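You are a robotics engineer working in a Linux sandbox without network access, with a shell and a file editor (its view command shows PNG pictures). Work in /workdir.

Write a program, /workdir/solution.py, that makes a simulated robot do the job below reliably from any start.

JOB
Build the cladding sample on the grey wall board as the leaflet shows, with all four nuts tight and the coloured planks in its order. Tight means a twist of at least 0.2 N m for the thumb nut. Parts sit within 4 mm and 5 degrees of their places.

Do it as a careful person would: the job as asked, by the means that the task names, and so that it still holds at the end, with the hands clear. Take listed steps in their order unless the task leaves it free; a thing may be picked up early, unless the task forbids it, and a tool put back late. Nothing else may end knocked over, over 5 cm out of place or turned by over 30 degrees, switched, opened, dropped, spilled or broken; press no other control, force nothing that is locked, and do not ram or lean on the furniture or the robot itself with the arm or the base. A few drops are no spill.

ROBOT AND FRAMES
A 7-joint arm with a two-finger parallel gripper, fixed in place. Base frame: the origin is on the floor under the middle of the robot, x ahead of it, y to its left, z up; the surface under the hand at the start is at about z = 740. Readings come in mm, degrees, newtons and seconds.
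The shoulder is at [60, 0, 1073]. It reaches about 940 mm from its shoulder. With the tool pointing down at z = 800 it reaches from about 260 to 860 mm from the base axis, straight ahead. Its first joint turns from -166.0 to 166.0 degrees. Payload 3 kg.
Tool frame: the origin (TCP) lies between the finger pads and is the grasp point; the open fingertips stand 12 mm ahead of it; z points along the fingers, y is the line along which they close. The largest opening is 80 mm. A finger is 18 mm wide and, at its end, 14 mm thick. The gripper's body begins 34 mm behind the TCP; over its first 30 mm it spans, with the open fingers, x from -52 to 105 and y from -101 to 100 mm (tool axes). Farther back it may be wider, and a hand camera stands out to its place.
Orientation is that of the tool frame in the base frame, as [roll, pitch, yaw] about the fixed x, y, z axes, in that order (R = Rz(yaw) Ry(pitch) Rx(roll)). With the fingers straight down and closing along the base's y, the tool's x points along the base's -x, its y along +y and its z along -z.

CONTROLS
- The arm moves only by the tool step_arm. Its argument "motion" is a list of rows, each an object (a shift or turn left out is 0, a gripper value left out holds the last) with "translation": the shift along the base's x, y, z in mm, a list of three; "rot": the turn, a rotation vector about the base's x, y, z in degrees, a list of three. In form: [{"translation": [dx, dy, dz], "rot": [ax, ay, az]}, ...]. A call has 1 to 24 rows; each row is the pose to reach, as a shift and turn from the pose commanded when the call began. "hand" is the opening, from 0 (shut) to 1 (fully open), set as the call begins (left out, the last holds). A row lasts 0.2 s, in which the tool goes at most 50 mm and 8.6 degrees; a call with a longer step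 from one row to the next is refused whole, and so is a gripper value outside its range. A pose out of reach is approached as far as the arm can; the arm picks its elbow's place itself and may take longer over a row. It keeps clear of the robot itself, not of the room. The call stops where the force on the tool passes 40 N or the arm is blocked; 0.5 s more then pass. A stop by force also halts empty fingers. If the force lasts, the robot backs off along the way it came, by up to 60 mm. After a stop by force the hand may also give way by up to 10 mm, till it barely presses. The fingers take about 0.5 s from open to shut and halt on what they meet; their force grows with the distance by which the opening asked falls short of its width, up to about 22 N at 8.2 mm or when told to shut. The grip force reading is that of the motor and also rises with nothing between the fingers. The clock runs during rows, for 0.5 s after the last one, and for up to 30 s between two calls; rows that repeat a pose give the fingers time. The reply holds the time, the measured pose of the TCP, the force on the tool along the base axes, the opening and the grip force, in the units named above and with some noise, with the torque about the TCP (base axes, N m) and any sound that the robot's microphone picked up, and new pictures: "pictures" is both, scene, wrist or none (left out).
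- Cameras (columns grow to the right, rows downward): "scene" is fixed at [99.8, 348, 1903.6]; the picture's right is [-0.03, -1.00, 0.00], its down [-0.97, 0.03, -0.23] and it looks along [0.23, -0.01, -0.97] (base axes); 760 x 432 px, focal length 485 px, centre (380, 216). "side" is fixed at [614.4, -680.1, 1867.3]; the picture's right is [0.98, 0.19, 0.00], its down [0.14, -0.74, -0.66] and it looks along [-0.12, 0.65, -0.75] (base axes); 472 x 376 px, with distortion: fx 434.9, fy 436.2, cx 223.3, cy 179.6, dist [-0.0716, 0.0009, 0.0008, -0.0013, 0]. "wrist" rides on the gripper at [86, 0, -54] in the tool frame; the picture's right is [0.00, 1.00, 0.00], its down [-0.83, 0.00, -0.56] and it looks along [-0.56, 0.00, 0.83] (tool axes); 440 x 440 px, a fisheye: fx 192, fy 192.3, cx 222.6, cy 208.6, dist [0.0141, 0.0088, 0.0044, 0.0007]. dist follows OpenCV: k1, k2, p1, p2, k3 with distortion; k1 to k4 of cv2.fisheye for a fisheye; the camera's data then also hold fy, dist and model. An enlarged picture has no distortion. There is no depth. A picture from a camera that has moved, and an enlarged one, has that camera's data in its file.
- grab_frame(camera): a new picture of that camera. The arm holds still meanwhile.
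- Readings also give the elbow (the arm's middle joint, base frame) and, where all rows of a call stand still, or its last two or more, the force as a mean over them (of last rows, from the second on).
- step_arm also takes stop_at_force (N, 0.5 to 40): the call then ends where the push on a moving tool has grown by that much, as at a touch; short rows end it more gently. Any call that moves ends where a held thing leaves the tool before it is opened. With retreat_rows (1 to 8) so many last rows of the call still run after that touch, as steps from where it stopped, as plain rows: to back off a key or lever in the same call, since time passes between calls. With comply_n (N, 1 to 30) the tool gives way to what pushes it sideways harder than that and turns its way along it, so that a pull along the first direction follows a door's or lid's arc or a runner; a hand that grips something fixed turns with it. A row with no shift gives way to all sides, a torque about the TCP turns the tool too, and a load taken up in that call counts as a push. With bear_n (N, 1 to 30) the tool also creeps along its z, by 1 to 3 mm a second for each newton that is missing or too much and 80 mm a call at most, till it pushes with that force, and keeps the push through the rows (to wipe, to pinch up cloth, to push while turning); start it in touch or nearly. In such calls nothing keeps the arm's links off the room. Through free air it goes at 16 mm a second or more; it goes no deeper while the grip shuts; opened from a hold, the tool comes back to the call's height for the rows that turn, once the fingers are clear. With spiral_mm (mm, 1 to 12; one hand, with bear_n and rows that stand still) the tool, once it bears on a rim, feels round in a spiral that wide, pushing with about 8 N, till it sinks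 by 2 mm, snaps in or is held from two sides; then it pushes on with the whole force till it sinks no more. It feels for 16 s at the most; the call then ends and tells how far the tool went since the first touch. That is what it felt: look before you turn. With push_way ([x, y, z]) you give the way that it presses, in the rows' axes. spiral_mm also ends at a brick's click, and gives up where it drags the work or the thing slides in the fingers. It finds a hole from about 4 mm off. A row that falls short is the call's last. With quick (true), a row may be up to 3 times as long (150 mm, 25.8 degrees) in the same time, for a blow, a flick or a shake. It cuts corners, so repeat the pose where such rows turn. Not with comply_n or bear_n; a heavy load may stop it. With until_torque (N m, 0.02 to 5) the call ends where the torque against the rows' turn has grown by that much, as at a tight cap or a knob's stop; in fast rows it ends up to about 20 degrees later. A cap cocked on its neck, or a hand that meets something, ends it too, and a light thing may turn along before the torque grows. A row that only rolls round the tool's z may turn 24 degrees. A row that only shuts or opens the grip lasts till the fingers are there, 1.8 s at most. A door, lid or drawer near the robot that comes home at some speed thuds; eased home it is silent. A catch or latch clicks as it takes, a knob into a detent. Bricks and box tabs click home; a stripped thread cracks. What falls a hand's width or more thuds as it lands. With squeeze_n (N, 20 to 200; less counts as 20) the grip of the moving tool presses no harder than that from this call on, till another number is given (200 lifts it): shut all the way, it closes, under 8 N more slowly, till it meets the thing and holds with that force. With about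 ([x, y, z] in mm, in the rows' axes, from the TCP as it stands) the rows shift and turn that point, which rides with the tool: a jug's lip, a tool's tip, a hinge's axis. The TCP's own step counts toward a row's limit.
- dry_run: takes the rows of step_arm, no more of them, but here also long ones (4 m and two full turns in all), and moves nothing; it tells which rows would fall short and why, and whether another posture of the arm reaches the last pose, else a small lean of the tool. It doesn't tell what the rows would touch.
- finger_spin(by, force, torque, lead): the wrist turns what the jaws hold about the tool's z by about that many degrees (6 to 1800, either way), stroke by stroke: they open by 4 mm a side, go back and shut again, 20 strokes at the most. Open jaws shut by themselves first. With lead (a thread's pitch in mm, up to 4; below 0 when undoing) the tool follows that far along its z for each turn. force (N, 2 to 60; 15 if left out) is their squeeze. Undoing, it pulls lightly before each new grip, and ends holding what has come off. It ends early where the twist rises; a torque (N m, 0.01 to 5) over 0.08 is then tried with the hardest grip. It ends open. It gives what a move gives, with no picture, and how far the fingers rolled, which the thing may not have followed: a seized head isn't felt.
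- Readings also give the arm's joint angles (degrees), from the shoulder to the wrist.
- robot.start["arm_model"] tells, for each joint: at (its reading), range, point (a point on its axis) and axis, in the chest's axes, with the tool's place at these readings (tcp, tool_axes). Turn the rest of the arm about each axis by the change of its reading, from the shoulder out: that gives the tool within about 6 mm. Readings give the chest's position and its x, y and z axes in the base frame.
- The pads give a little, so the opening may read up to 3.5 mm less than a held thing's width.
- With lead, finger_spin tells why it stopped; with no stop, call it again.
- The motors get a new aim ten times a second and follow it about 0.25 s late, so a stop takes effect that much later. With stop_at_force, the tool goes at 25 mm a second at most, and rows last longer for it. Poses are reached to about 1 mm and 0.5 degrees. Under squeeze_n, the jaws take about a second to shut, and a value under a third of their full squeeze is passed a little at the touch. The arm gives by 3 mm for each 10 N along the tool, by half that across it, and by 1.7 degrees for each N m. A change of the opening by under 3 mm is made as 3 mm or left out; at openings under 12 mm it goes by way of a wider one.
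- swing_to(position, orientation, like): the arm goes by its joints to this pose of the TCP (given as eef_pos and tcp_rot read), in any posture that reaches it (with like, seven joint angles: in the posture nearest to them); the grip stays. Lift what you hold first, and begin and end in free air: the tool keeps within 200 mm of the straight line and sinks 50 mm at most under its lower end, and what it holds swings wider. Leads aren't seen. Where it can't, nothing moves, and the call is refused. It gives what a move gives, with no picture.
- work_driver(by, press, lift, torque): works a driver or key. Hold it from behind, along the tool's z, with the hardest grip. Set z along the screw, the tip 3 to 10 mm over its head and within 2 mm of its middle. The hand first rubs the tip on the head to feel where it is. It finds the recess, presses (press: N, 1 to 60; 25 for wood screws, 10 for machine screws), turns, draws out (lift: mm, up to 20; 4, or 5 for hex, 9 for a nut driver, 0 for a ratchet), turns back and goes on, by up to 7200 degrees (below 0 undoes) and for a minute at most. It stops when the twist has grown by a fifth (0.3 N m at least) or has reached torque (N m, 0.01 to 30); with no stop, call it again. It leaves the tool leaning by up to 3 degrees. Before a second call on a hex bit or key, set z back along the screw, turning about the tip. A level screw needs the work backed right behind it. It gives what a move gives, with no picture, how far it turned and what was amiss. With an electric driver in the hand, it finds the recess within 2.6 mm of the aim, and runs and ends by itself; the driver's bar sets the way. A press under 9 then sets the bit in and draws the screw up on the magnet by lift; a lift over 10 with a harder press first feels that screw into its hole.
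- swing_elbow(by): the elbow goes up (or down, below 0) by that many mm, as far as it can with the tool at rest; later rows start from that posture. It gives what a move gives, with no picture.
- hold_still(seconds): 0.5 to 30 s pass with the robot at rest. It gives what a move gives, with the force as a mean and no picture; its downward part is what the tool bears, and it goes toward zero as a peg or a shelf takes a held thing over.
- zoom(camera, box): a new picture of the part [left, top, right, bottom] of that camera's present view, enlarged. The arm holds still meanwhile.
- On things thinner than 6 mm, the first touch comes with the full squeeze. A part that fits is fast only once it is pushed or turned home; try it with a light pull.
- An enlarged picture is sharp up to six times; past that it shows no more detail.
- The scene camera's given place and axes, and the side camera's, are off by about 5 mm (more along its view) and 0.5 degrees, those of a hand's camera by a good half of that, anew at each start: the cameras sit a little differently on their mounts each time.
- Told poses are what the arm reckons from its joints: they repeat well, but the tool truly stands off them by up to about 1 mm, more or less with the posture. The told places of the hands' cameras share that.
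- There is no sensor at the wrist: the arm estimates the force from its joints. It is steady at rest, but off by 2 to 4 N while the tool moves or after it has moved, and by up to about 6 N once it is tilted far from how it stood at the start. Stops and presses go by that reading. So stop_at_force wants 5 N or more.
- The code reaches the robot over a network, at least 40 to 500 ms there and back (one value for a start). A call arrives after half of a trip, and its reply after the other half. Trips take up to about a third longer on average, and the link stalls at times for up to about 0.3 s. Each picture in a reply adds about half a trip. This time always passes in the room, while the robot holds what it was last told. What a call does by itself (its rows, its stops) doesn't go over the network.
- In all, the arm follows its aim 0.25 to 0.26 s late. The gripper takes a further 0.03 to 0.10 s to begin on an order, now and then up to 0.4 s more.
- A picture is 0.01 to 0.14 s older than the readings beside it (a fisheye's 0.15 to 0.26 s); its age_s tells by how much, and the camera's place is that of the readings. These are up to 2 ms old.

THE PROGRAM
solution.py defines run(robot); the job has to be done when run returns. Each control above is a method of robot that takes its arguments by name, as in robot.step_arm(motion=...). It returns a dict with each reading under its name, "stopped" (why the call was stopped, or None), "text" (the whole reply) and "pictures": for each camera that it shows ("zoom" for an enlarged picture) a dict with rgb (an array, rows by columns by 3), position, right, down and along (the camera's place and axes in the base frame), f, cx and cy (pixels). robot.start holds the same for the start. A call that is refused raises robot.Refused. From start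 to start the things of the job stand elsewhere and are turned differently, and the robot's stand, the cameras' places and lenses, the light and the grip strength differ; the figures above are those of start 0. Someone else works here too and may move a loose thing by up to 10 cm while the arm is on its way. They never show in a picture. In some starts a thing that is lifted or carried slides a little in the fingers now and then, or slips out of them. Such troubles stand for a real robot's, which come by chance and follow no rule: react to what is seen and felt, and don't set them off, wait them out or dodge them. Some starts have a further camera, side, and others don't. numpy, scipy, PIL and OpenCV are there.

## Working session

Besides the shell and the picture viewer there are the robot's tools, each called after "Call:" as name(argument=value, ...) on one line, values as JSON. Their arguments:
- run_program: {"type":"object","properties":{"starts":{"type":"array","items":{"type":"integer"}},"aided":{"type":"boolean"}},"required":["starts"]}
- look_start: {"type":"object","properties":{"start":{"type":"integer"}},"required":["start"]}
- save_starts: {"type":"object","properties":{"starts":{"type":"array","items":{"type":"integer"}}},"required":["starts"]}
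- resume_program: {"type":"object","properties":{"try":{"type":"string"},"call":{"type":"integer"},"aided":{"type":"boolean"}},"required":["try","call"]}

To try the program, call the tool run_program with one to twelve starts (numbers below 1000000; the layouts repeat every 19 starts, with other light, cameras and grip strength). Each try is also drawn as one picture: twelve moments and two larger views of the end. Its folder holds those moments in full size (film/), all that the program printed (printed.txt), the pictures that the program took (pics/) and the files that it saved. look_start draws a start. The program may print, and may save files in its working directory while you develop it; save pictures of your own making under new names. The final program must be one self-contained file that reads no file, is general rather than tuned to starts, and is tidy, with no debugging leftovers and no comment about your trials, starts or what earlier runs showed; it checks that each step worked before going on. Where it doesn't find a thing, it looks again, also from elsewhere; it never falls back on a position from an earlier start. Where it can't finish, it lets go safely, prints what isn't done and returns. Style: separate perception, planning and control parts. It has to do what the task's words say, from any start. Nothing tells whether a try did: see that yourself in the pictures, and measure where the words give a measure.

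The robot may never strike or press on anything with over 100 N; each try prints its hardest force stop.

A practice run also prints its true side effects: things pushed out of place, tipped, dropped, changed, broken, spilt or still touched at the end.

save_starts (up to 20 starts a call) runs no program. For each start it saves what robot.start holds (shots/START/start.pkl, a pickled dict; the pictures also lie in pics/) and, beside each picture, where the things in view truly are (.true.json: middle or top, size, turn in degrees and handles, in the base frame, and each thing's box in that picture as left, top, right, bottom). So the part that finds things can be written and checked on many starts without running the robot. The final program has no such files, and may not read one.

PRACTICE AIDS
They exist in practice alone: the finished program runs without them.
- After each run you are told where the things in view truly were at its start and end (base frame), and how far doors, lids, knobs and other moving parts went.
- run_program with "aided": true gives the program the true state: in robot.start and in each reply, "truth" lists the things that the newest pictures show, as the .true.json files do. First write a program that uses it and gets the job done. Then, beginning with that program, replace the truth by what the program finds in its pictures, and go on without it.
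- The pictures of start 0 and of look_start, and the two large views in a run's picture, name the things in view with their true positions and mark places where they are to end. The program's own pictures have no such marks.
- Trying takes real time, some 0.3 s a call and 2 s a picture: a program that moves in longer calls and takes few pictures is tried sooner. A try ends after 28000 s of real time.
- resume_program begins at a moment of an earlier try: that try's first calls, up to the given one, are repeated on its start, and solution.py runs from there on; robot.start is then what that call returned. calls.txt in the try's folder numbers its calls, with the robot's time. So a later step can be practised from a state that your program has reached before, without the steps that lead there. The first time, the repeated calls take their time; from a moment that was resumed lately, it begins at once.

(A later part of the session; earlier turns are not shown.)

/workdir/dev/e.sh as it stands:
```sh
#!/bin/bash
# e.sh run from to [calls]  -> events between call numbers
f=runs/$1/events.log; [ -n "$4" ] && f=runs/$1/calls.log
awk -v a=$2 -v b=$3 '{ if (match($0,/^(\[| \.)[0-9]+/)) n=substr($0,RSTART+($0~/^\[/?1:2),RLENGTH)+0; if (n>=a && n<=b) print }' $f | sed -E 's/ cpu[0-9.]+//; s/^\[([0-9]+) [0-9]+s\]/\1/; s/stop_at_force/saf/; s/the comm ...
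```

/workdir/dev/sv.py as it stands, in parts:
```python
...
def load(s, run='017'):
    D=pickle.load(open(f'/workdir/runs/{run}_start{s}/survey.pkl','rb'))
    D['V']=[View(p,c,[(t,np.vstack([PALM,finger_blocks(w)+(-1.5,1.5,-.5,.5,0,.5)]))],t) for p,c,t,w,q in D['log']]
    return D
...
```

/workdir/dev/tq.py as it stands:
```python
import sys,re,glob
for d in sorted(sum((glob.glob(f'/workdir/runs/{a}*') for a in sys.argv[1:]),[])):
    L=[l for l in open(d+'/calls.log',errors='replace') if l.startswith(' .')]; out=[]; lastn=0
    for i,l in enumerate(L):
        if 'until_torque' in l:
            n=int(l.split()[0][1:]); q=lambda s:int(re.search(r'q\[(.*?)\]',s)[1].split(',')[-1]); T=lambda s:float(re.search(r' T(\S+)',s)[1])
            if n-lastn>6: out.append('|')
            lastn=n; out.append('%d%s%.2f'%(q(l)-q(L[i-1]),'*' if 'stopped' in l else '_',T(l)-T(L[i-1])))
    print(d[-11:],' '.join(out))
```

```bash
cd /workdir && W=210 dev/e.sh 034_start62 380 420 calls; echo; W=210 dev/e.sh 034_start62 690 760 calls; ls runs/034_start62/s*.pkl
```

```text
 .380  9 {'quick': True, 'hand': 0.0} p[572.2, 132.1, 795.5] w26.3 g22 F[0.2, 3.9, -1.3] T-0.21 q[25, 26, -10, 130, 10, 24, 14]  
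 .381  3 {'hand': 0.4} p[571.0, 131.5, 795.3] w32.4 g0 F[0.1, 0.4, -1.9] T-0.11 q[25, 26, -10, 131, 10, 24, 14]  
382 board d[-0.1 0.1 -0.6 -0.1] sup0.84 n463
382 onboard thumb nut d[0.1 0.5 -2.2 0.0 0.0 0.0] z16.7 sup0.91 n186
 .383  9 {'quick': True, 'hand': 0.4} p[571.2, 133.0, 795.4] w32.4 g0 F[1.0, 0.9, -0.5] T-0.09 q[1, 26, 12, 131, -14, 24, -79]  
 .384  9 {'quick': True, 'hand': 0.0} p[572.0, 132.0, 795.4] w26.6 g22 F[3.9, 4.3, -0.2] T-0.06 q[25, 26, -10, 130, 10, 24, 14]  
 .385  9 {'quick': True, 'hand': 0.4} p[571.4, 133.2, 795.4] w31.7 g0 F[0.2, 0.3, -1.3] T0.04 q[0, 27, 13, 130, -14, 24, -80]  
 .386  9 {'quick': True, 'hand': 0.0} p[571.8, 131.9, 794.8] w27.0 g21 F[-0.1, 4.0, -1.2] T-0.14 q[25, 26, -9, 130, 10, 24, 14]  
 .387  9 {'quick': True, 'hand': 0.4} p[570.8, 133.6, 794.8] w32.0 g0 F[0.4, 0.9, -0.1] T-0.12 q[1, 26, 12, 131, -14, 24, -79]  
 .388  9 {'quick': True, 'hand': 0.0} p[571.9, 132.0, 794.5] w26.3 g22 F[3.3, 3.8, -0.6] T0.11 q[24, 26, -8, 131, 9, 24, 15]  
 .389  9 {'quick': True, 'hand': 0.4} p[571.8, 132.6, 794.2] w32.4 g0 F[1.1, 0.6, -0.2] T-0.06 q[0, 27, 13, 131, -16, 24, -78]  
 .390  9 {'quick': True, 'hand': 0.0} p[571.6, 132.1, 793.7] w27.0 g22 F[0.3, 4.8, -1.0] T-0.03 q[22, 26, -7, 130, 7, 24, 16]  
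 .391  9 {'quick': True, 'hand': 0.4} p[571.4, 132.7, 793.8] w32.0 g0 F[1.4, 0.3, -0.5] T-0.01 q[-1, 27, 14, 131, -16, 24, -78]  
 .392  9 {'quick': True, 'hand': 0.0} p[571.6, 132.0, 793.4] w27.0 g22 F[-0.1, 4.8, 0.3] T-0.12 q[22, 26, -7, 130, 7, 24, 16]  
 .393  3 {'hand': 0.4} p[571.8, 131.5, 793.5] w32.0 g0 F[0.7, 0.8, 0.5] T-0.13 q[22, 26, -7, 130, 7, 24, 16]  
394 board d[-0.3 -0.2 -0.5 -0.0] sup0.85 n461
394 onboard thumb nut d[0.1 0.3 -1.7 0.0 0.0 0.0] z15.0 sup0.90 n186
 .395  9 {'quick': True, 'hand': 0.4} p[571.5, 132.7, 793.5] w32.0 g0 F[0.8, -0.2, -0.6] T0.02 q[0, 27, 13, 130, -15, 24, -78]  
 .396  3 {'hand': 0.0} p[570.8, 132.9, 793.2] w26.3 g22 F[-2.0, -0.8, -0.1] T-0.01 q[0, 27, 13, 130, -15, 24, -78]  
 .397  14 {'until_torque': 0.26} p[571.6, 132.0, 792.8] w26.3 g21 F[1.5, 4.8, -0.2] T-0.11 q[22, 26, -7, 130, 8, 24, 16]  
 .398  3 {'hand': 0.4} p[571.4, 131.1, 794.1] w32.4 g0 F[1.2, 1.4, -0.7] T-0.16 q[22, 26, -7, 130, 8, 24, 15]  
 .399  9 {'quick': True, 'hand': 0.4} p[571.1, 133.2, 793.4] w32.4 g0 F[0.8, 2.5, -0.8] T-0.02 q[0, 27, 13, 130, -15, 24, -79]  
 .400  3 {'hand': 0.0} p[570.3, 132.7, 793.2] w27.0 g22 F[-1.4, 1.4, -0.7] T-0.01 q[0, 27, 13, 130, -15, 24, -79]  
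 .401  14 {'until_torque': 0.26} p[571.3, 132.1, 793.6] w26.3 g22 F[-0.6, 1.5, -1.5] T0.07 q[23, 26, -7, 130, 8, 24, 15] stopped in row 14: the torque grew by the amount asked; the commanded  
 .402  3 {'hand': 0.4} p[571.3, 132.1, 793.6] w32.4 g0 F[-0.4, 0.6, -1.5] T0.00 q[23, 26, -7, 130, 8, 24, 15]  
 .403  9 {'quick': True, 'hand': 0.4} p[571.6, 133.8, 796.2] w32.4 g0 F[1.1, 0.2, -0.9] T-0.08 q[-1, 27, 14, 130, -16, 25, -78]  
 .404  3 {'hand': 0.0} p[570.9, 133.8, 796.0] w27.0 g22 F[-2.1, -0.9, -0.8] T0.01 q[-1, 27, 14, 130, -16, 25, -78]  
 .405  14 {'until_torque': 0.32} p[571.4, 132.0, 795.8] w26.3 g22 F[-0.9, 0.9, 0.4] T0.05 q[21, 26, -6, 131, 7, 23, 15]  
 .406  3 {'hand': 0.4} p[571.6, 131.9, 795.9] w32.4 g0 F[1.2, 1.1, -0.2] T-0.15 q[22, 26, -6, 131, 7, 23, 16]  
 .407  9 {'quick': True, 'hand': 0.4} p[571.1, 133.4, 796.0] w32.4 g0 F[-0.3, -0.8, -0.4] T0.00 q[-1, 27, 14, 130, -15, 25, -79]  
 .408  3 {'hand': 0.0} p[570.4, 133.3, 796.3] w27.0 g22 F[-4.1, -1.9, 2.0] T0.04 q[-1, 26, 14, 130, -15, 25, -79]  
 .409  14 {'until_torque': 0.32} p[572.2, 131.9, 795.8] w26.3 g22 F[1.4, -0.1, 0.1] T0.23 q[21, 26, -6, 130, 7, 24, 15]  
 .410  3 {'hand': 0.4} p[572.1, 131.9, 795.9] w32.4 g0 F[1.4, 0.3, -0.4] T0.11 q[21, 26, -6, 130, 7, 24, 15]  
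 .411  9 {'quick': True, 'hand': 0.4} p[571.8, 133.4, 796.3] w32.4 g0 F[0.1, 0.7, -1.1] T0.05 q[-1, 27, 14, 130, -15, 24, -79]  
 .412  3 {'hand': 0.0} p[570.7, 133.4, 796.1] w27.0 g22 F[-2.2, -0.3, -0.7] T0.03 q[-1, 26, 14, 130, -15, 24, -79]  
 .413  14 {'until_torque': 0.32} p[572.2, 132.1, 796.0] w26.3 g22 F[0.1, 1.5, -0.5] T-0.04 q[22, 26, -7, 131, 7, 24, 15]  
 .414  3 {'hand': 0.4} p[571.3, 132.0, 796.1] w32.4 g0 F[0.4, 1.7, -0.8] T-0.04 q[22, 26, -7, 131, 7, 24, 16]  
 .415  9 {'quick': True, 'hand': 0.4} p[571.7, 133.3, 796.2] w32.4 g0 F[0.1, 0.4, -0.2] T-0.04 q[-2, 27, 15, 130, -16, 25, -78]  
 .416  3 {'hand': 0.0} p[570.5, 133.0, 796.0] w27.0 g22 F[-3.0, -0.4, 0.5] T0.02 q[-2, 27, 15, 130, -16, 25, -78]  
 .417  14 {'until_torque': 0.32} p[572.0, 133.5, 796.0] w26.6 g22 F[0.5, 0.9, -0.4] T0.11 q[11, 26, 4, 131, -4, 23, -33] stopped in row 8: the torque grew by the amount asked; the commanded p 
 .418  3 {'hand': 0.4} p[572.1, 133.3, 796.0] w31.7 g0 F[0.7, 0.5, -0.7] T0.04 q[11, 26, 4, 131, -4, 23, -32]  
 .419  3 {'saf': 20.0} p[572.0, 133.0, 807.6] w31.7 g0 F[0.7, 1.3, -1.2] T-0.15 q[10, 24, 4, 131, -4, 24, -33]  
419 feel False off[-0.0 -0.5 -0.4] w31.7
 .420  4  p[571.7, 133.3, 865.8] w31.7 g0 F[1.1, 1.2, -0.6] T-0.19 q[10, 16, 5, 132, -3, 32, -34]  

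 .690  3 {'hand': 0.4} p[439.8, 255.4, 794.6] w32.4 g0 F[0.6, 1.5, 0.1] T-0.02 q[64, 22, -26, 143, 28, 20, 21]  
691 board d[-0.0 0.2 -0.1 0.1] sup0.90 n664
691 onboard thumb nut d[0.0 0.5 -2.1 0.0 0.0 -0.0] z16.5 sup0.92 n185
 .692  9 {'quick': True, 'hand': 0.4} p[439.0, 255.8, 794.5] w32.4 g0 F[-0.3, 1.7, 0.7] T0.05 q[40, 19, -5, 144, 5, 17, -73]  
 .693  9 {'quick': True, 'hand': 0.0} p[439.9, 255.3, 794.3] w27.0 g22 F[1.9, 5.0, -0.1] T-0.04 q[64, 22, -25, 143, 27, 20, 21]  
 .694  9 {'quick': True, 'hand': 0.4} p[438.9, 255.7, 794.2] w32.0 g0 F[0.8, 1.5, -0.5] T-0.10 q[40, 19, -5, 145, 4, 16, -72]  
 .695  9 {'quick': True, 'hand': 0.0} p[439.8, 255.3, 793.8] w27.0 g22 F[0.7, 4.7, -0.2] T-0.15 q[65, 22, -26, 143, 28, 20, 21]  
 .696  9 {'quick': True, 'hand': 0.4} p[439.1, 256.4, 794.0] w32.0 g0 F[1.6, 0.9, 0.1] T-0.02 q[40, 19, -5, 144, 5, 17, -73]  
 .697  9 {'quick': True, 'hand': 0.0} p[440.1, 255.2, 793.6] w26.3 g22 F[3.4, 5.4, -0.4] T0.03 q[64, 22, -26, 143, 28, 20, 20]  
 .698  9 {'quick': True, 'hand': 0.4} p[439.3, 256.0, 793.4] w32.4 g0 F[0.6, 0.6, 0.2] T0.03 q[40, 19, -5, 144, 5, 16, -72]  
 .699  9 {'quick': True, 'hand': 0.0} p[440.1, 255.1, 792.9] w27.0 g22 F[1.0, 4.3, -0.7] T0.09 q[64, 22, -26, 143, 28, 20, 20]  
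 .700  3 {'hand': 0.4} p[440.1, 254.0, 793.1] w32.0 g0 F[1.2, 0.6, 0.1] T0.05 q[64, 22, -26, 143, 28, 20, 20]  
701 board d[0.1 -0.3 -0.1 0.0] sup0.90 n628
701 onboard thumb nut d[0.2 0.5 -1.6 0.0 0.0 -0.0] z14.8 sup0.94 n186
 .702  9 {'quick': True, 'hand': 0.4} p[439.6, 256.0, 792.7] w32.0 g0 F[0.2, 0.6, -0.5] T-0.12 q[39, 19, -4, 145, 4, 16, -72]  
 .703  3 {'hand': 0.0} p[439.2, 256.0, 792.8] w27.0 g22 F[-1.9, 0.3, -0.4] T-0.10 q[39, 19, -4, 144, 5, 17, -73]  
 .704  14 {'until_torque': 0.26} p[440.0, 255.0, 792.3] w27.0 g22 F[0.0, 5.5, 0.2] T-0.04 q[63, 22, -24, 143, 28, 19, 20]  
 .705  3 {'hand': 0.4} p[439.9, 254.0, 793.4] w32.0 g0 F[0.5, 1.7, 0.0] T-0.08 q[63, 22, -24, 143, 28, 19, 20]  
 .706  9 {'quick': True, 'hand': 0.4} p[439.3, 256.0, 793.2] w32.0 g0 F[0.4, 0.7, -0.4] T-0.09 q[39, 19, -4, 144, 3, 16, -72]  
 .707  3 {'hand': 0.0} p[439.0, 255.9, 793.1] w26.3 g22 F[-1.1, 0.2, -0.2] T-0.07 q[39, 19, -4, 144, 4, 16, -72]  
 .708  14 {'until_torque': 0.26} p[439.9, 255.0, 792.8] w26.3 g22 F[0.4, 3.8, -0.5] T0.05 q[64, 22, -25, 143, 28, 20, 20]  
 .709  3 {'hand': 0.4} p[439.9, 254.6, 792.6] w32.4 g0 F[0.0, 0.3, -0.7] T-0.03 q[64, 22, -25, 143, 28, 19, 20]  
 .710  9 {'quick': True, 'hand': 0.4} p[439.1, 256.1, 793.5] w32.4 g0 F[0.4, 0.3, -0.9] T-0.10 q[39, 19, -4, 145, 4, 16, -72]  
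 .711  3 {'hand': 0.0} p[438.9, 256.0, 793.0] w27.0 g22 F[-0.8, 0.2, 1.5] T-0.06 q[39, 19, -4, 145, 4, 16, -72]  
 .712  14 {'until_torque': 0.26} p[439.3, 254.8, 792.9] w26.3 g22 F[-0.9, 4.7, 0.2] T0.12 q[64, 22, -25, 143, 29, 20, 19]  
 .713  3 {'hand': 0.4} p[439.3, 254.8, 792.9] w32.4 g0 F[-0.2, 1.1, -0.2] T-0.04 q[64, 22, -25, 143, 29, 20, 19]  
 .714  9 {'quick': True, 'hand': 0.4} p[439.3, 256.5, 792.5] w32.4 g0 F[0.9, 1.4, 0.0] T-0.05 q[40, 19, -5, 144, 5, 16, -73]  
 .715  3 {'hand': 0.0} p[439.1, 256.2, 792.4] w27.0 g22 F[1.4, 4.7, -0.3] T-0.06 q[40, 19, -5, 144, 5, 16, -73]  
 .716  14 {'until_torque': 0.26} p[439.2, 255.0, 792.7] w26.6 g22 F[-1.0, 4.6, 0.9] T-0.21 q[64, 22, -25, 143, 28, 19, 20]  
 .717  3 {'hand': 0.4} p[439.1, 254.0, 792.6] w31.7 g0 F[-0.6, 0.4, 0.5] T-0.17 q[63, 22, -25, 143, 28, 19, 20]  
 .718  9 {'quick': True, 'hand': 0.4} p[439.8, 256.0, 792.6] w31.7 g0 F[1.1, 0.0, -0.4] T0.07 q[39, 19, -4, 144, 4, 16, -72]  
 .719  3 {'hand': 0.0} p[438.8, 255.8, 792.8] w26.6 g22 F[-2.2, -1.2, 0.6] T0.19 q[39, 19, -4, 144, 4, 16, -72]  
 .720  14 {'until_torque': 0.26} p[439.5, 255.0, 793.0] w26.6 g22 F[-0.3, 4.6, 0.1] T-0.10 q[64, 22, -25, 143, 29, 19, 20]  
 .721  3 {'hand': 0.4} p[439.5, 254.5, 792.7] w31.7 g0 F[-0.1, 0.6, -0.3] T-0.13 q[64, 22, -25, 143, 29, 19, 20]  
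 .722  9 {'quick': True, 'hand': 0.4} p[439.7, 256.4, 792.9] w31.7 g0 F[1.3, 0.6, -0.2] T-0.03 q[41, 19, -6, 144, 6, 16, -73]  
 .723  3 {'hand': 0.0} p[438.7, 256.0, 792.7] w26.6 g22 F[-0.6, 0.4, -0.1] T-0.02 q[41, 19, -6, 144, 6, 16, -73]  
 .724  14 {'until_torque': 0.26} p[439.5, 255.0, 793.0] w26.6 g22 F[-0.4, 4.4, -0.6] T-0.19 q[64, 22, -25, 143, 29, 19, 20]  
 .725  3 {'hand': 0.4} p[439.4, 254.3, 792.6] w31.7 g0 F[-0.7, 1.1, -0.5] T-0.12 q[64, 22, -25, 143, 29, 19, 20]  
 .726  9 {'quick': True, 'hand': 0.4} p[439.4, 255.9, 792.8] w31.7 g0 F[0.1, 0.1, 0.1] T0.08 q[39, 19, -4, 144, 5, 16, -72]  
 .727  3 {'hand': 0.0} p[439.1, 255.9, 792.8] w26.6 g22 F[-0.2, 0.0, 0.0] T0.07 q[39, 19, -4, 144, 5, 16, -73]  
 .728  14 {'until_torque': 0.26} p[439.6, 255.2, 793.1] w26.6 g22 F[2.5, 4.6, -0.1] T-0.07 q[64, 22, -26, 143, 29, 19, 19]  
 .729  3 {'hand': 0.4} p[439.5, 254.1, 793.0] w31.7 g0 F[1.7, 1.3, -0.7] T-0.09 q[64, 22, -26, 143, 29, 19, 19]  
 .730  9 {'quick': True, 'hand': 0.4} p[439.3, 255.9, 792.8] w31.7 g0 F[0.4, 0.6, -0.7] T0.01 q[41, 19, -5, 145, 6, 16, -74]  
 .731  3 {'hand': 0.0} p[439.1, 255.8, 792.8] w26.6 g22 F[-1.5, -1.5, -0.1] T0.13 q[41, 19, -6, 144, 5, 16, -73]  
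 .732  14 {'until_torque': 0.26} p[439.4, 255.1, 793.1] w26.6 g22 F[-0.4, 5.2, -1.1] T-0.05 q[64, 22, -25, 143, 29, 19, 20]  
 .733  3 {'hand': 0.4} p[439.5, 254.7, 792.8] w31.7 g0 F[-0.3, 1.6, -0.7] T-0.05 q[64, 22, -25, 143, 29, 19, 20]  
 .734  9 {'quick': True, 'hand': 0.4} p[439.5, 256.2, 792.7] w31.7 g0 F[0.7, 1.5, -0.5] T-0.10 q[39, 19, -4, 144, 5, 16, -73]  
 .735  3 {'hand': 0.0} p[438.9, 256.0, 792.6] w26.6 g22 F[-1.8, 0.9, 0.0] T-0.03 q[39, 19, -4, 144, 5, 16, -73]  
 .736  14 {'until_torque': 0.26} p[439.4, 255.3, 792.8] w26.3 g22 F[0.9, 0.4, 0.0] T-0.12 q[58, 21, -20, 144, 23, 18, -1] stopped in row 12: the torque grew by the amount asked; the commanded  
 .737  3 {'hand': 0.4} p[439.3, 255.4, 792.7] w32.4 g0 F[1.1, 0.6, -0.1] T0.08 q[58, 21, -20, 144, 23, 18, -2]  
 .738  8 {'quick': True, 'hand': 0.4} p[439.5, 257.0, 796.0] w32.4 g0 F[1.4, 0.4, 0.6] T-0.01 q[40, 19, -5, 144, 5, 17, -73]  
 .739  3 {'hand': 0.0} p[438.5, 256.7, 796.0] w26.6 g22 F[-2.6, -0.4, 1.9] T0.13 q[40, 19, -5, 144, 5, 17, -73]  
 .740  14 {'until_torque': 0.32} p[440.0, 255.0, 796.4] w26.6 g22 F[-0.4, -0.3, 0.6] T-0.10 q[63, 21, -25, 143, 27, 19, 21]  
 .741  3 {'hand': 0.4} p[440.0, 255.0, 796.4] w31.7 g0 F[-0.9, -0.1, 0.2] T-0.08 q[63, 21, -25, 143, 27, 19, 21]  
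 .742  9 {'quick': True, 'hand': 0.4} p[439.9, 257.5, 796.2] w31.7 g0 F[-0.2, 0.6, 0.7] T-0.03 q[39, 19, -4, 144, 5, 17, -73]  
 .743  3 {'hand': 0.0} p[438.3, 256.9, 796.1] w26.6 g22 F[-2.9, -0.1, 0.7] T0.06 q[39, 19, -4, 144, 5, 17, -73]  
 .744  14 {'until_torque': 0.32} p[440.0, 255.1, 796.2] w26.6 g22 F[0.6, 1.5, 0.5] T-0.10 q[63, 21, -24, 143, 26, 19, 21]  
 .745  3 {'hand': 0.4} p[440.0, 255.1, 796.3] w31.7 g0 F[0.9, 1.5, 0.3] T-0.07 q[63, 21, -24, 143, 26, 19, 21]  
 .746  9 {'quick': True, 'hand': 0.4} p[439.6, 256.8, 796.1] w31.7 g0 F[0.5, 0.3, 0.5] T0.00 q[39, 19, -4, 144, 4, 17, -73]  
 .747  3 {'hand': 0.0} p[438.6, 256.7, 796.0] w26.6 g22 F[-2.5, -0.7, 0.6] T0.06 q[39, 19, -4, 144, 5, 17, -73]  
 .748  14 {'until_torque': 0.32} p[440.3, 254.7, 796.2] w26.6 g22 F[-0.3, 1.3, -0.2] T0.06 q[63, 21, -24, 143, 26, 19, 21]  
 .749  3 {'hand': 0.4} p[440.3, 254.7, 796.3] w31.7 g0 F[-0.4, 1.1, -0.2] T0.03 q[63, 21, -24, 143, 26, 19, 21]  
 .750  9 {'quick': True, 'hand': 0.4} p[439.6, 257.0, 796.8] w31.7 g0 F[-0.2, 0.1, 0.3] T-0.07 q[38, 19, -3, 144, 4, 17, -72]  
 .751  3 {'hand': 0.0} p[438.3, 256.5, 796.9] w26.3 g22 F[-5.0, -0.9, 1.6] T-0.03 q[38, 18, -3, 145, 4, 17, -72]  
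 .752  14 {'until_torque': 0.32} p[440.3, 256.6, 796.8] w26.3 g22 F[0.7, 1.2, -0.4] T0.07 q[51, 19, -14, 144, 16, 18, -23] stopped in row 9: the torque grew by the amount asked; the commanded p 
 .753  3 {'hand': 0.4} p[440.3, 256.6, 796.8] w32.0 g0 F[1.0, 0.0, -0.4] T0.00 q[51, 19, -14, 144, 16, 18, -23]  
 .754  3 {'saf': 20.0} p[440.2, 256.2, 809.3] w32.0 g0 F[0.6, 0.1, -1.0] T-0.15 q[52, 17, -16, 144, 14, 19, -22]  
754 feel False off[-0.1 -0.4 0.5] w32.0
 .755  4  p[439.9, 256.1, 866.7] w32.0 g0 F[1.6, 0.5, -0.2] T0.03 q[55, 7, -20, 146, 6, 27, -16]  
756 board d[0.4 -1.5 -0.1 -0.3] sup0.84 n612
756 onboard bracket d[-0.0 -0.1 -0.1 0.0 0.0 0.8] z9.9 sup0.77 n259; thumb nut d[-0.1 0.7 -0.9 0.0 0.0 0.0] z13.1 sup0.88 n172
756 ADVANCE slab
756 plan slab DRAG c3.7 tilt-22 tw0 s0.19 w0 p0.0 at 914.2 -32.1 740.0 36.6 -52.0 -30.0 0.0
 .757  14 {'hand': 0.0} p[890.8, -37.3, 864.5] w0.0 g17 F[0.1, 1.2, 0.5] T-0.16 q[14, 60, -24, 66, 32, 37, -15]  
 .758 swing_to 0 {'position': [891.0655331609906, -37.388405643012355, 864.2356416422639], 'orientation': [179.78696763296418, 21.999272240599662, 177.21333335532836], 'like': [8.141361594429206, 60.5, -16.3333
swing 0.33 off 0.3/0.0 q[  8.  59. -16.  67.  20.  35. -10.]
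 .759 swing_to 0 {'position': [891.0655331609906, -37.388405643012355, 864.2356416422639], 'orientation': [179.78696763296418, 21.999272240599662, 177.21333335532836], 'like': [2.6620423916438103, 58.6, -7.75, 
swing 0.50 off 0.4/0.1 q[ 3. 58. -8. 68. 10. 34. -5.]
 .760 swing_to 0 {'position': [891.0655331609906, -37.388405643012355, 864.2356416422639], 'orientation': [179.78696763296418, 21.999272240599662, 177.21333335532836], 'like': [-2.5759152167123807, 57.6, 0.0, 6
swing 1.00 off 0.7/0.2 q[-2. 57. -1. 68.  1. 33. -0.]
runs/034_start62/s0034.pkl
runs/034_start62/s0057.pkl
runs/034_start62/s0080.pkl
runs/034_start62/s0094.pkl
runs/034_start62/s0115.pkl
runs/034_start62/s0133.pkl
runs/034_start62/s0157.pkl
runs/034_start62/s0177.pkl
runs/034_start62/s0196.pkl
runs/034_start62/s0210.pkl
runs/034_start62/s0236.pkl
runs/034_start62/s0248.pkl
runs/034_start62/s0272.pkl
runs/034_start62/s0294.pkl
runs/034_start62/s0316.pkl
runs/034_start62/s0338.pkl
runs/034_start62/s0421.pkl
runs/034_start62/s0436.pkl
runs/034_start62/s0460.pkl
runs/034_start62/s0483.pkl
runs/034_start62/s0562.pkl
runs/034_start62/s0646.pkl
runs/034_start62/s0756.pkl
runs/034_start62/s0771.pkl
runs/034_start62/s0788.pkl
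runs/034_start62/s0807.pkl
runs/034_start62/s0828.pkl
runs/034_start62/s0842.pkl
runs/034_start62/s0861.pkl
runs/034_start62/s0880.pkl
runs/034_start62/s0898.pkl
runs/034_start62/s0908.pkl
runs/034_start62/s0926.pkl
runs/034_start62/s0947.pkl
runs/034_start62/s0966.pkl
runs/034_start62/s0983.pkl
runs/034_start62/s0999.pkl
runs/034_start62/s1017.pkl
runs/034_start62/s1035.pkl
runs/034_start62/s1055.pkl
runs/034_start62/s1072.pkl
```

```bash
cd /workdir && cat src/40_arm.py; grep -n -i "nut" src/10_shapes.py src/00_head.py src/38_seats.py src/35_moves.py | head -60
```

```text
# ======================================================================================
# Control: the arm, the gripper and the cameras
# ======================================================================================

ROWS_PER_CALL = 24
LEAST_SQUEEZE = 2.0
MOST_ROLL = 15.0


class Setback(Exception):
    """A step went wrong in a way that a fresh look and another try may mend."""


class Mislaid(Setback):
    """A part has come to lie somewhere near the given pose, in whatever way."""

    def __init__(self, message, part):
        super().__init__(message)
        self.part = part


class Arm:
    """Moves the tool, keeps the latest readings, and takes calibrated pictures. Its poses are
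    those of the fingers, which stand off the told tool frame by the calibrated offset. The
    part that it holds, if any, is posed in the tool frame."""

    def __init__(self, robot):
        self.robot = robot
        self.offset = np.eye(4)
        self._read(robot.start)
        self.aim = self.pose
        self.held = None
        picture = robot.grab_frame(camera='wrist')['pictures']['wrist']
        self.lens = Lens(picture)
        self.mount = inverse(self.pose) @ told_camera(picture)

    def _read(self, reply):
        self.reply = reply
        told = shift(*reply['eef_pos'])
        told[:3, :3] = Rotation.from_euler('xyz', reply['tcp_rot'], degrees=True).as_matrix()
        self.pose = told @ self.offset
        self.width, self.squeeze = reply['gripper_width'], reply['gripper_force']
        self.joints = np.array(reply['joint angles'])
        return reply['stopped']

    def correct_camera(self, correction):
        self.mount = self.mount @ correction

    def correct_fingers(self, offset):
        self.offset, self.pose, self.aim = (p @ offset for p in (self.offset, self.pose, self.aim))
        self.mount = inverse(offset) @ self.mount

    @property
    def hand(self):
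        return Hand(self.width, self.held)

    def held_at(self, tool):
        """The held part in the base frame, with the tool at this pose."""
        return Part(self.held.kind, tool @ self.held.pose)

    def follow(self, poses, opening=None, **options):
        """Goes through the poses, one per row. Gives the reason if it was stopped. A slip is
        noticed some two rows late."""
        if opening is not None:
            options['hand'] = float(np.clip(opening / FULL_OPENING, 0.0, 1.0))
        back = inverse(self.offset)
        for first in range(0, len(poses), ROWS_PER_CALL):
            chunk, width = poses[first:first + ROWS_PER_CALL], self.width
            path = [self.aim] + chunk
            rows = [{'translation': (pose @ back - self.aim @ back)[:3, 3].tolist(),
                     'rot': rotation_between(self.aim, pose).tolist()} for pose in chunk]
            stopped = self._read(self.robot.step_arm(motion=rows, **options))
            if stopped and "row's line" in stopped:
                self.aim = nearest_on_path(path, self.pose)
            else:
                self.aim = self.pose if stopped or 'bear_n' in options else chunk[-1]
            if self.held and not self.bears_on(0.4 * width):
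                reached = np.argmin([distance(pose, self.pose) for pose in path])
                part, self.held = self.held_at(path[max(0, reached - 2)]), None
                raise Mislaid(f'the {part.kind.name} slipped out of the fingers', part)
            if stopped:
                return stopped
        return None

    def bears_on(self, least_width):
        """Whether the fingers press on something. Foam gives by jerks, so a weak reading is taken again."""
        if self.squeeze < LEAST_SQUEEZE:
            self._read(self.robot.hold_still(seconds=1.0))
        return self.width > least_width and self.squeeze >= LEAST_SQUEEZE

    def move(self, target, step=40.0, **options):
        """A straight move, with at most step mm per row."""
        return self.follow(between(self.aim, target, step), **options)

    def travel(self, corners, step=40.0, **options):
        """Goes through free air, pausing at each corner."""
        poses = [pose for start, end in zip([self.aim] + corners, corners)
                 for pose in between(start, end, step) + [end]]
        stopped = self.follow(poses, **options)
        self.trim(1.0 if distance(self.pose, self.aim) + angle_between(self.pose, self.aim) > 3.0 else 0.3)
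        return stopped

    @property
    def is_contorted(self):
        return abs(self.joints[2]) > 70.0 or abs(self.joints[4]) > 80.0

    def ease(self):
        """Long moves roll the upper arm and swing the elbow aside. Undoes that in steps so small
        that the tool keeps its place."""
        lean, roll = np.abs(self.joints[1:3])
        if roll > MOST_ROLL and not self.is_contorted:
            for steps_left in range(int(roll * np.sqrt(lean) / 85.0) + 1, 0, -1):
                self.swing_to(self.aim, 1.0 / steps_left)
            self.trim()

    def swing_to(self, pose, part=1.0):
        """Goes to the pose by the joints, and by this part toward the posture with the elbow up."""
        told, (_, lean, _, elbow, _, wrist, _) = pose @ inverse(self.offset), self.joints
        easy = bearing(told[:3, 3] - SHOULDER), lean, 0.0, elbow, 0.0, wrist, -twist_of(told)
        angles = Rotation.from_matrix(told[:3, :3]).as_euler('xyz', degrees=True)
        like = self.joints + part * (easy - self.joints)
        try:
            reply = self.robot.swing_to(position=told[:3, 3].tolist(), orientation=angles.tolist(),
                                        like=like.tolist())
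        except self.robot.Refused:
            return
        stopped = self._read(reply)
        self.aim = self.pose if stopped else pose

    def trim(self, part=1.0):
        """Makes later moves allow for this part of what the tool stands off its aim by."""
        error = part * np.r_[(self.pose - self.aim)[:3, 3], rotation_between(self.aim, self.pose)]
        self.aim = moved_to(nudge(error) @ self.aim, self.aim[:3, 3] + error[:3])

    def settle(self, target):
        """Works off the last tenths of a mm by which the fingers stand to one side of the target."""
        across = target[:3, 1]
        for _ in range(5):
            error = (self.pose - target)[:3, 3] @ across
            if abs(error) < 0.2:
                return
            self.follow([shift(*-0.5 * error * across) @ self.aim])

    def search_hole(self):
        """Bears down and feels round in a small spiral until the tool sinks."""
        self.follow([self.aim] * 3, bear_n=9.0, spiral_mm=2.5, push_way=[0.0, 0.0, -1.0])

    def feel(self, target, force, step=5.0):
        """A slow straight move that ends at a touch. As the force is only estimated, a touch
        counts when a second push gets no farther. Gives whether there was one."""
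        for _ in range(6):
            before = self.pose
            if not self.move(target, step, stop_at_force=force):
                return False
            if distance(before, self.pose) < 1.5:
                break
        return True

    def set_opening(self, opening):
        self.held = None
        if self.follow([self.aim] * 3, opening):
            self.follow([self.aim] * 5, opening)

    def look(self, points=None, border=8.0):
        """A wrist picture: the whole of it, or enlarged so that it just shows the points."""
        box = None if points is None else self._box_around(points, border)
        if box is None:
            picture = self.robot.grab_frame(camera='wrist')['pictures']['wrist']
        else:
            picture = self.robot.zoom(camera='wrist', box=box)['pictures']['zoom']
        hand = np.vstack([PALM, finger_blocks(self.width) + (-1.5, 1.5, -0.5, 0.5, 0, 0.5)])
        return View(picture, self.pose @ self.mount, [(self.pose, hand)], self.pose)

    def _box_around(self, points, border):
        """The part of the picture to enlarge, or None if that would show no more detail."""
        pixels = self.lens.pixels(transform(inverse(self.pose @ self.mount), points))
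        pixels = np.clip(pixels, 0, self.lens.size)
        low, high = pixels.min(0) - border, pixels.max(0) + border
        size = max((high - low).max(), 100.0)
        if size > 0.6 * self.lens.size[0]:
            return None
        corner = np.clip((low + high - size) / 2, 0, self.lens.size - size)
        return [float(value) for value in np.floor([*corner, *(corner + size)])]
src/10_shapes.py:194:NUT = Shape(
src/10_shapes.py:271:NUTS = Kind(
src/10_shapes.py:272:    'thumb nut', NUT, 'brass', count=4, turns=12,
src/10_shapes.py:294:KIT = [SLABS, *PLANKS, RAILS, BRACKETS, PADS, NUTS]
src/38_seats.py:7:NUT_SEAT_Z = 14.0
src/38_seats.py:26:    if kind is NUTS:
src/38_seats.py:43:    """Whether the part is on this seat; a nut may be anywhere on its stud."""
src/38_seats.py:44:    if part.kind is NUTS:
src/35_moves.py:10:NUT_OPENING = 32.0
src/35_moves.py:88:            if part.kind is not NUTS or tool[2, 2] < -0.999:
src/35_moves.py:262:    """The yaws, from first to last, between which the hand can best turn a nut clockwise."""
src/35_moves.py:265:    free = [load <= 0.9 and Hand(NUT_OPENING).gap([tool], obstacles) > 2.0
```

```bash
cd /workdir && sed -n 185,205p src/10_shapes.py; grep -n "STUD_PITCH" src/*.py | head -3; sed -n 700,705p runs/034_start62/calls.txt | cut -c1-300; ls runs/034_start62 | grep -v "^v0\|^v1\|^s0\|^s1"; ls shots/0; python3 -c "
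import json;d=json.load(open('shots/0/pics/'+[f for f in __import__('os').listdir('shots/0/pics') if 'true' in f and 'scene' in f][0]));print(json.dumps(d)[:1500])"; python3 dev/tq.py 034 033 | cut -c1-900
```

```text
    blocks=[(-20, 20, -29, 29, 0, 10)],
    bores=[(0, 9, 4.4, 0, 10), (0, -16, 3.5, 0, 10)],
    rounding=0.8)
BRACKET = Shape(
    blocks=[(-20, 20, -15.5, 42.5, 0, 4), (-20, 20, -19.5, -15.5, 0, 40),
            (-20, 20, -42.5, -19.5, 36, 40)],
    posts=[(0, -30.5, 3, 40, 49, 1.0)],
    bores=[(0, 22.5, 4.3, 0, 4), (0, -2.5, 3.3, 0, 4)],
    rounding=0.8)
NUT = Shape(
    posts=[(0, 0, 8, 0, 6, 0), (0, 0, 13.5, 6, 17, 0)],
    bores=[(0, 0, 4.3, 0, 17)],
    hull=[(-13, 13, -13, 13, 0, 17)])
SLAB = _slab(52.0)
RAIL = Shape(
    blocks=[(-140, 140, -11, 11, 0, 3)]
    + [(-140, 140, y, y + 3, 3, 14) for y in (-11, 8)]
    + [(x0, x1, y, y + 3, 14, 24) for y in (-11, 8)
       for x0, x1 in _notched(280, (10.5, 55.5, 76.5, 121.5), 5.4)],
    bores=[(i * 90, 0, 4, 0, 3) for i in (-1, 1)],
    hull=[(-140, 140, -11, 11, 0, 24)])
src/10_shapes.py:172:STUD_X, STUD_Y, STUD_HEIGHT, STUD_PITCH = 90.0, 98.0, 24.0, 1.25
src/60_handling.py:222:        per_stroke = STUD_PITCH * (self.first - self.last) / 360.0
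700 1253.0 s step_arm
701 1253.0 s zoom
702 1255.6 s step_arm
703 1257.0 s step_arm
704 1260.4 s step_arm
705 1261.5 s step_arm
calls.log
calls.txt
events.log
film
film.png
pics
printed.txt
solution.py
pics
start.pkl
{"time_s": 0.0, "things": [{"name": "wall board", "centre": [455.0, 371.0, 767.0], "size": [300.0, 250.0, 54.0], "yaw": -45.0, "tilt": 0, "foot_top_z": [740.0, 794.0], "box": [323, 112, 445, 225]}, {"name": "thermal pad", "centre": [216.0, 516.0, 745.0], "size": [40.0, 58.0, 10.0], "yaw": -14.0, "tilt": 0, "foot_top_z": [740.0, 750.0]}, {"name": "wall bracket", "centre": [127.0, 456.0, 764.0], "size": [40.0, 85.0, 49.0], "yaw": -12.0, "tilt": 0, "foot_top_z": [740.0, 789.0], "box": [315, 308, 353, 331]}, {"name": "thermal pad", "centre": [16.0, 616.0, 745.0], "size": [40.0, 58.0, 10.0], "yaw": 151.0, "tilt": 0, "foot_top_z": [740.0, 750.0], "box": [250, 357, 281, 385]}, {"name": "wall bracket", "centre": [333.0, 703.0, 764.0], "size": [40.0, 85.0, 49.0], "yaw": -177.0, "tilt": 0, "foot_top_z": [740.0, 789.0], "box": [211, 227, 251, 246]}, {"name": "thermal pad", "centre": [158.0, 725.0, 745.0], "size": [40.0, 58.0, 10.0], "yaw": 119.0, "tilt": 0, "foot_top_z": [740.0, 750.0], "box": [207, 295, 234, 325]}, {"name": "wall bracket", "centre": [91.0, 656.0, 764.0], "size": [40.0, 85.0, 49.0], "yaw": 29.0, "tilt": 0, "foot_top_z": [740.0, 789.0], "box": [230, 321, 266, 355]}, {"name": "thermal pad", "centre": [160.0, 585.0, 745.0], "size": [40.0, 58.0, 10.0], "yaw": -117.0, "tilt": 0, "foot_top_z": [740.0, 750.0], "box": [266, 292, 293, 322]}, {"name": "wall bracket", "centre": [268.0, 600.0, 764.0], "size": [40.0, 85.0, 49.0], "yaw": 40.0, "tilt": 0, "foot_top_z": [740.0, 789.0],
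033_start50 | 36_-0.02 35_-0.01 35_-0.06 35_0.16 34_0.00 24*-0.29 4*0.00 | 97_-0.01 97_0.06 70*-0.09 14*-0.19
033_start51 | 80_0.10 80_0.08 79_0.15 79_-0.05 78_-0.08 12*0.02 15*-0.18 | 92_-0.13 67*-0.19 95_-0.08 3*0.31 | 69_0.11 70_-0.02 70_0.04 70_0.03 14*-0.28 15*0.02 | 93_-0.02 68*0.01 31*0.11
033_start52 | 86_0.06 85_0.18 87_-0.06 87_0.05 50*0.07 17*-0.14 | 95_-0.06 96_0.01 95_0.02 84*-0.20 10*0.08 | 94_0.06 95_0.02 92*-0.18 16*-0.03 | 76_0.07 77_0.01 76_0.01 76_0.04 75_0.14 14*0.00 20*-0.05
033_start53 | 95_-0.08 94_-0.04 67*0.20 35*-0.10 | 91_0.13 67*-0.16 13*0.18 | 88_-0.06 87_-0.13 87_-0.11 29*0.08 88_0.16 88_0.08 41*-0.07 | 92_-0.06 92_-0.04 76*-0.19 3*-0.03
033_start54 | 87_-0.07 88_-0.10 88_-0.01 88_-0.12 69*-0.08 48*0.01 | 72*0.20 84_-0.04 64*0.17 | 86_0.04 65*0.20 85_-0.02 84_0.03 85_0.17 87_-0.01 18*-0.22 | 98_0.03 97_0.07 97_0.07 81*-0.13 4*-0.13
033_start55 | 88_-0.09 88_0.20 64*-0.02 7*-0.07 | 102_-0.04 101_-0.09 21*-0.24 2*0.00 | 85_0.00 85_0.17 57*-0.19 5*-0.05 | 98_-0.01 48*0.21 28*-0.12
033_start56 | 37_-0.06 36_0.06 37_0.24 37_-0.16 37_-0.06 37_0.06 36_-0.07 37_-0.09 37*0.25 37_0.00 37_-0.20 17*0.06 | 94_0.14 94_0.14 67*0.09 22*0.16 | 103_-0.06 35*0.09 99*-0.16 | 92_-0.10 92_0.14 92_-0.03 68*-0.16 21*-0.32
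033_start57 | 96_-0.10 96_0.09 96_0.13 75*-0.10 24*-0.35 | 87_-0.27 84_-0.09 85_-0.06 62*-0.19 3*0.12 | 87_-0.11 87_0.20 87_0.02 74*-0.55 1*-0.01
033_start58 | 88_0.10 89_-0.03 89_-0.03 69*-0.03 89_0.06 4*0.13 | 92_-0.04 93_-0.19 74*-0.10 93_-0.02 10*0.04 | 84_-0.02 86_0.15 85_-0.05 86_0.00 84*0.02 86_0.14 85_0.21 11*0.12 | 93*0.18 98_0.03 90*-0.13
033_start59 | 65*0.03 71*-0.02 | 92_0.08 93_-0.06 65*0.01 9*-0.04 | 23*0.15 88_0.03 88_0.05 88_-0.08 55*-0.13 | 41*0.22 77_-0.12 76_-0.03 58*0.09
033_start60 | 88_-0.10 89_-0.13 88_-0.18 30*0.29 38*-0.09 | 14*0.31 88_-0.22 88_-0.06 77*0.29 | 85_0.01 85_0.14 85_0.01 64*-0.11 17*0.16 | 93_0.03 15*0.27 94_-0.15 83*0.01
033_start61 | 87_0.19 87_0.01 68*-0.11 78*-0.04 | 87_-0.07 87_-0.03 87_-0.17 87_0.06 12*-0.11 13*0.05 | 86_-0.08 85_-0.11 87_0.10 85_0.12 50*0.10 19*-0.09
034_start62 | 94_-0.10 94*0.08 93_0.04 94_0.19 94_-0.07 45*0.09 | 20*0.29 98_-0.09 97_-0.08 97_0.07 97_0.13 13*0.32 | 96_0.10 95_0.04 66*0.00 95_0.05 95_0.13 15*0.13 | 93_0.06 92_0.12 91_0.18 93_-0.15 92_-0.29 93_-0.17 92_-0.14 93_-0.18 72*-0.09 94_-0.23 94_-0.16 94_0.00 49*0.10
034_start63 | 95_0.10 94_0.07 84*0.00 11*0.27
034_start64 | 97_0.05 97_0.07 96*-0.06 97_0.17 17*-0.17 | 93_0.04 94_0.08 93_0.11 17*-0.19 18*-0.08 | 88_-0.03 88_0.13 88_-0.07 61*-0.01 88_0.05 5*-0.01 | 92_-0.04 92_-0.08 79*0.12 6*0.07
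034_start65 | 89_0.11 30*0.28 89_-0.11 43*-0.13 | 36*-0.02 94_0.03 15*0.13 | 94_-0.03 75*0.02 5*-0.22 | 98_-0.01 98_-0.19 78*-0.09 2*-0.06
034_start66 | 98_-0.14 99_-0.09 76*0.03 8*-0.23
034_start67 | 87_0.06 87_0.05 23*0.20 87_-0.02 87*0.11 | 92_-0.08 92_0.00 83*-0.18 93_0.26 12*0.06 | 93_0.00 93_-0.16 86*0.18 93_0.16 13*0.08 | 96_0.02 97_-0.04 96_0.06 17*-0.01 19*0.13
034_start68 | 88_-0.14 89_-0.13 88_-0.05 65*-0.16 12*0.25
034_start69 | 97_-0.02 96_0.04 96_0.03 72*0.07 14*-0.09 | 97_0.04 98_0.08 74*-0.23 15*-0.02 | 85_-0.04 84_0.08 34*0.11 42*-0.21 | 84_-0.02 84_0.12 84_-0.07 61*-0.05 14*-0.32
034_start70 | 78_-0.06 78_-0.05 21*0.28 79_-0.33 17*0.50
034_start71 | 14*0.14 86_0.17 18*0.17
034_start72 | 96_0.08 95_0.08 95_-0.08 80*-0.34 5*-0.02 | 91_0.08 92_-0.17 66*0.05 17*-0.07 | 87_-0.11 87_0.00 53*-0.03 11*-0.15 | 101_-0.04 102_-0.04 101_0.13 9*0.01 3*0.22
034_start73 | 87_0.12 87_0.06 87_0.03 87_0.14 41*0.04 10*0.09 | 85_-0.04 67*0.08 85_0.17 86_0.00 2*0.01 | 94_0.02 93_-0.01 93*-0.04 16*0.07 | 99_-0.13 98_0.04 81*-0.07 62*0.06
```

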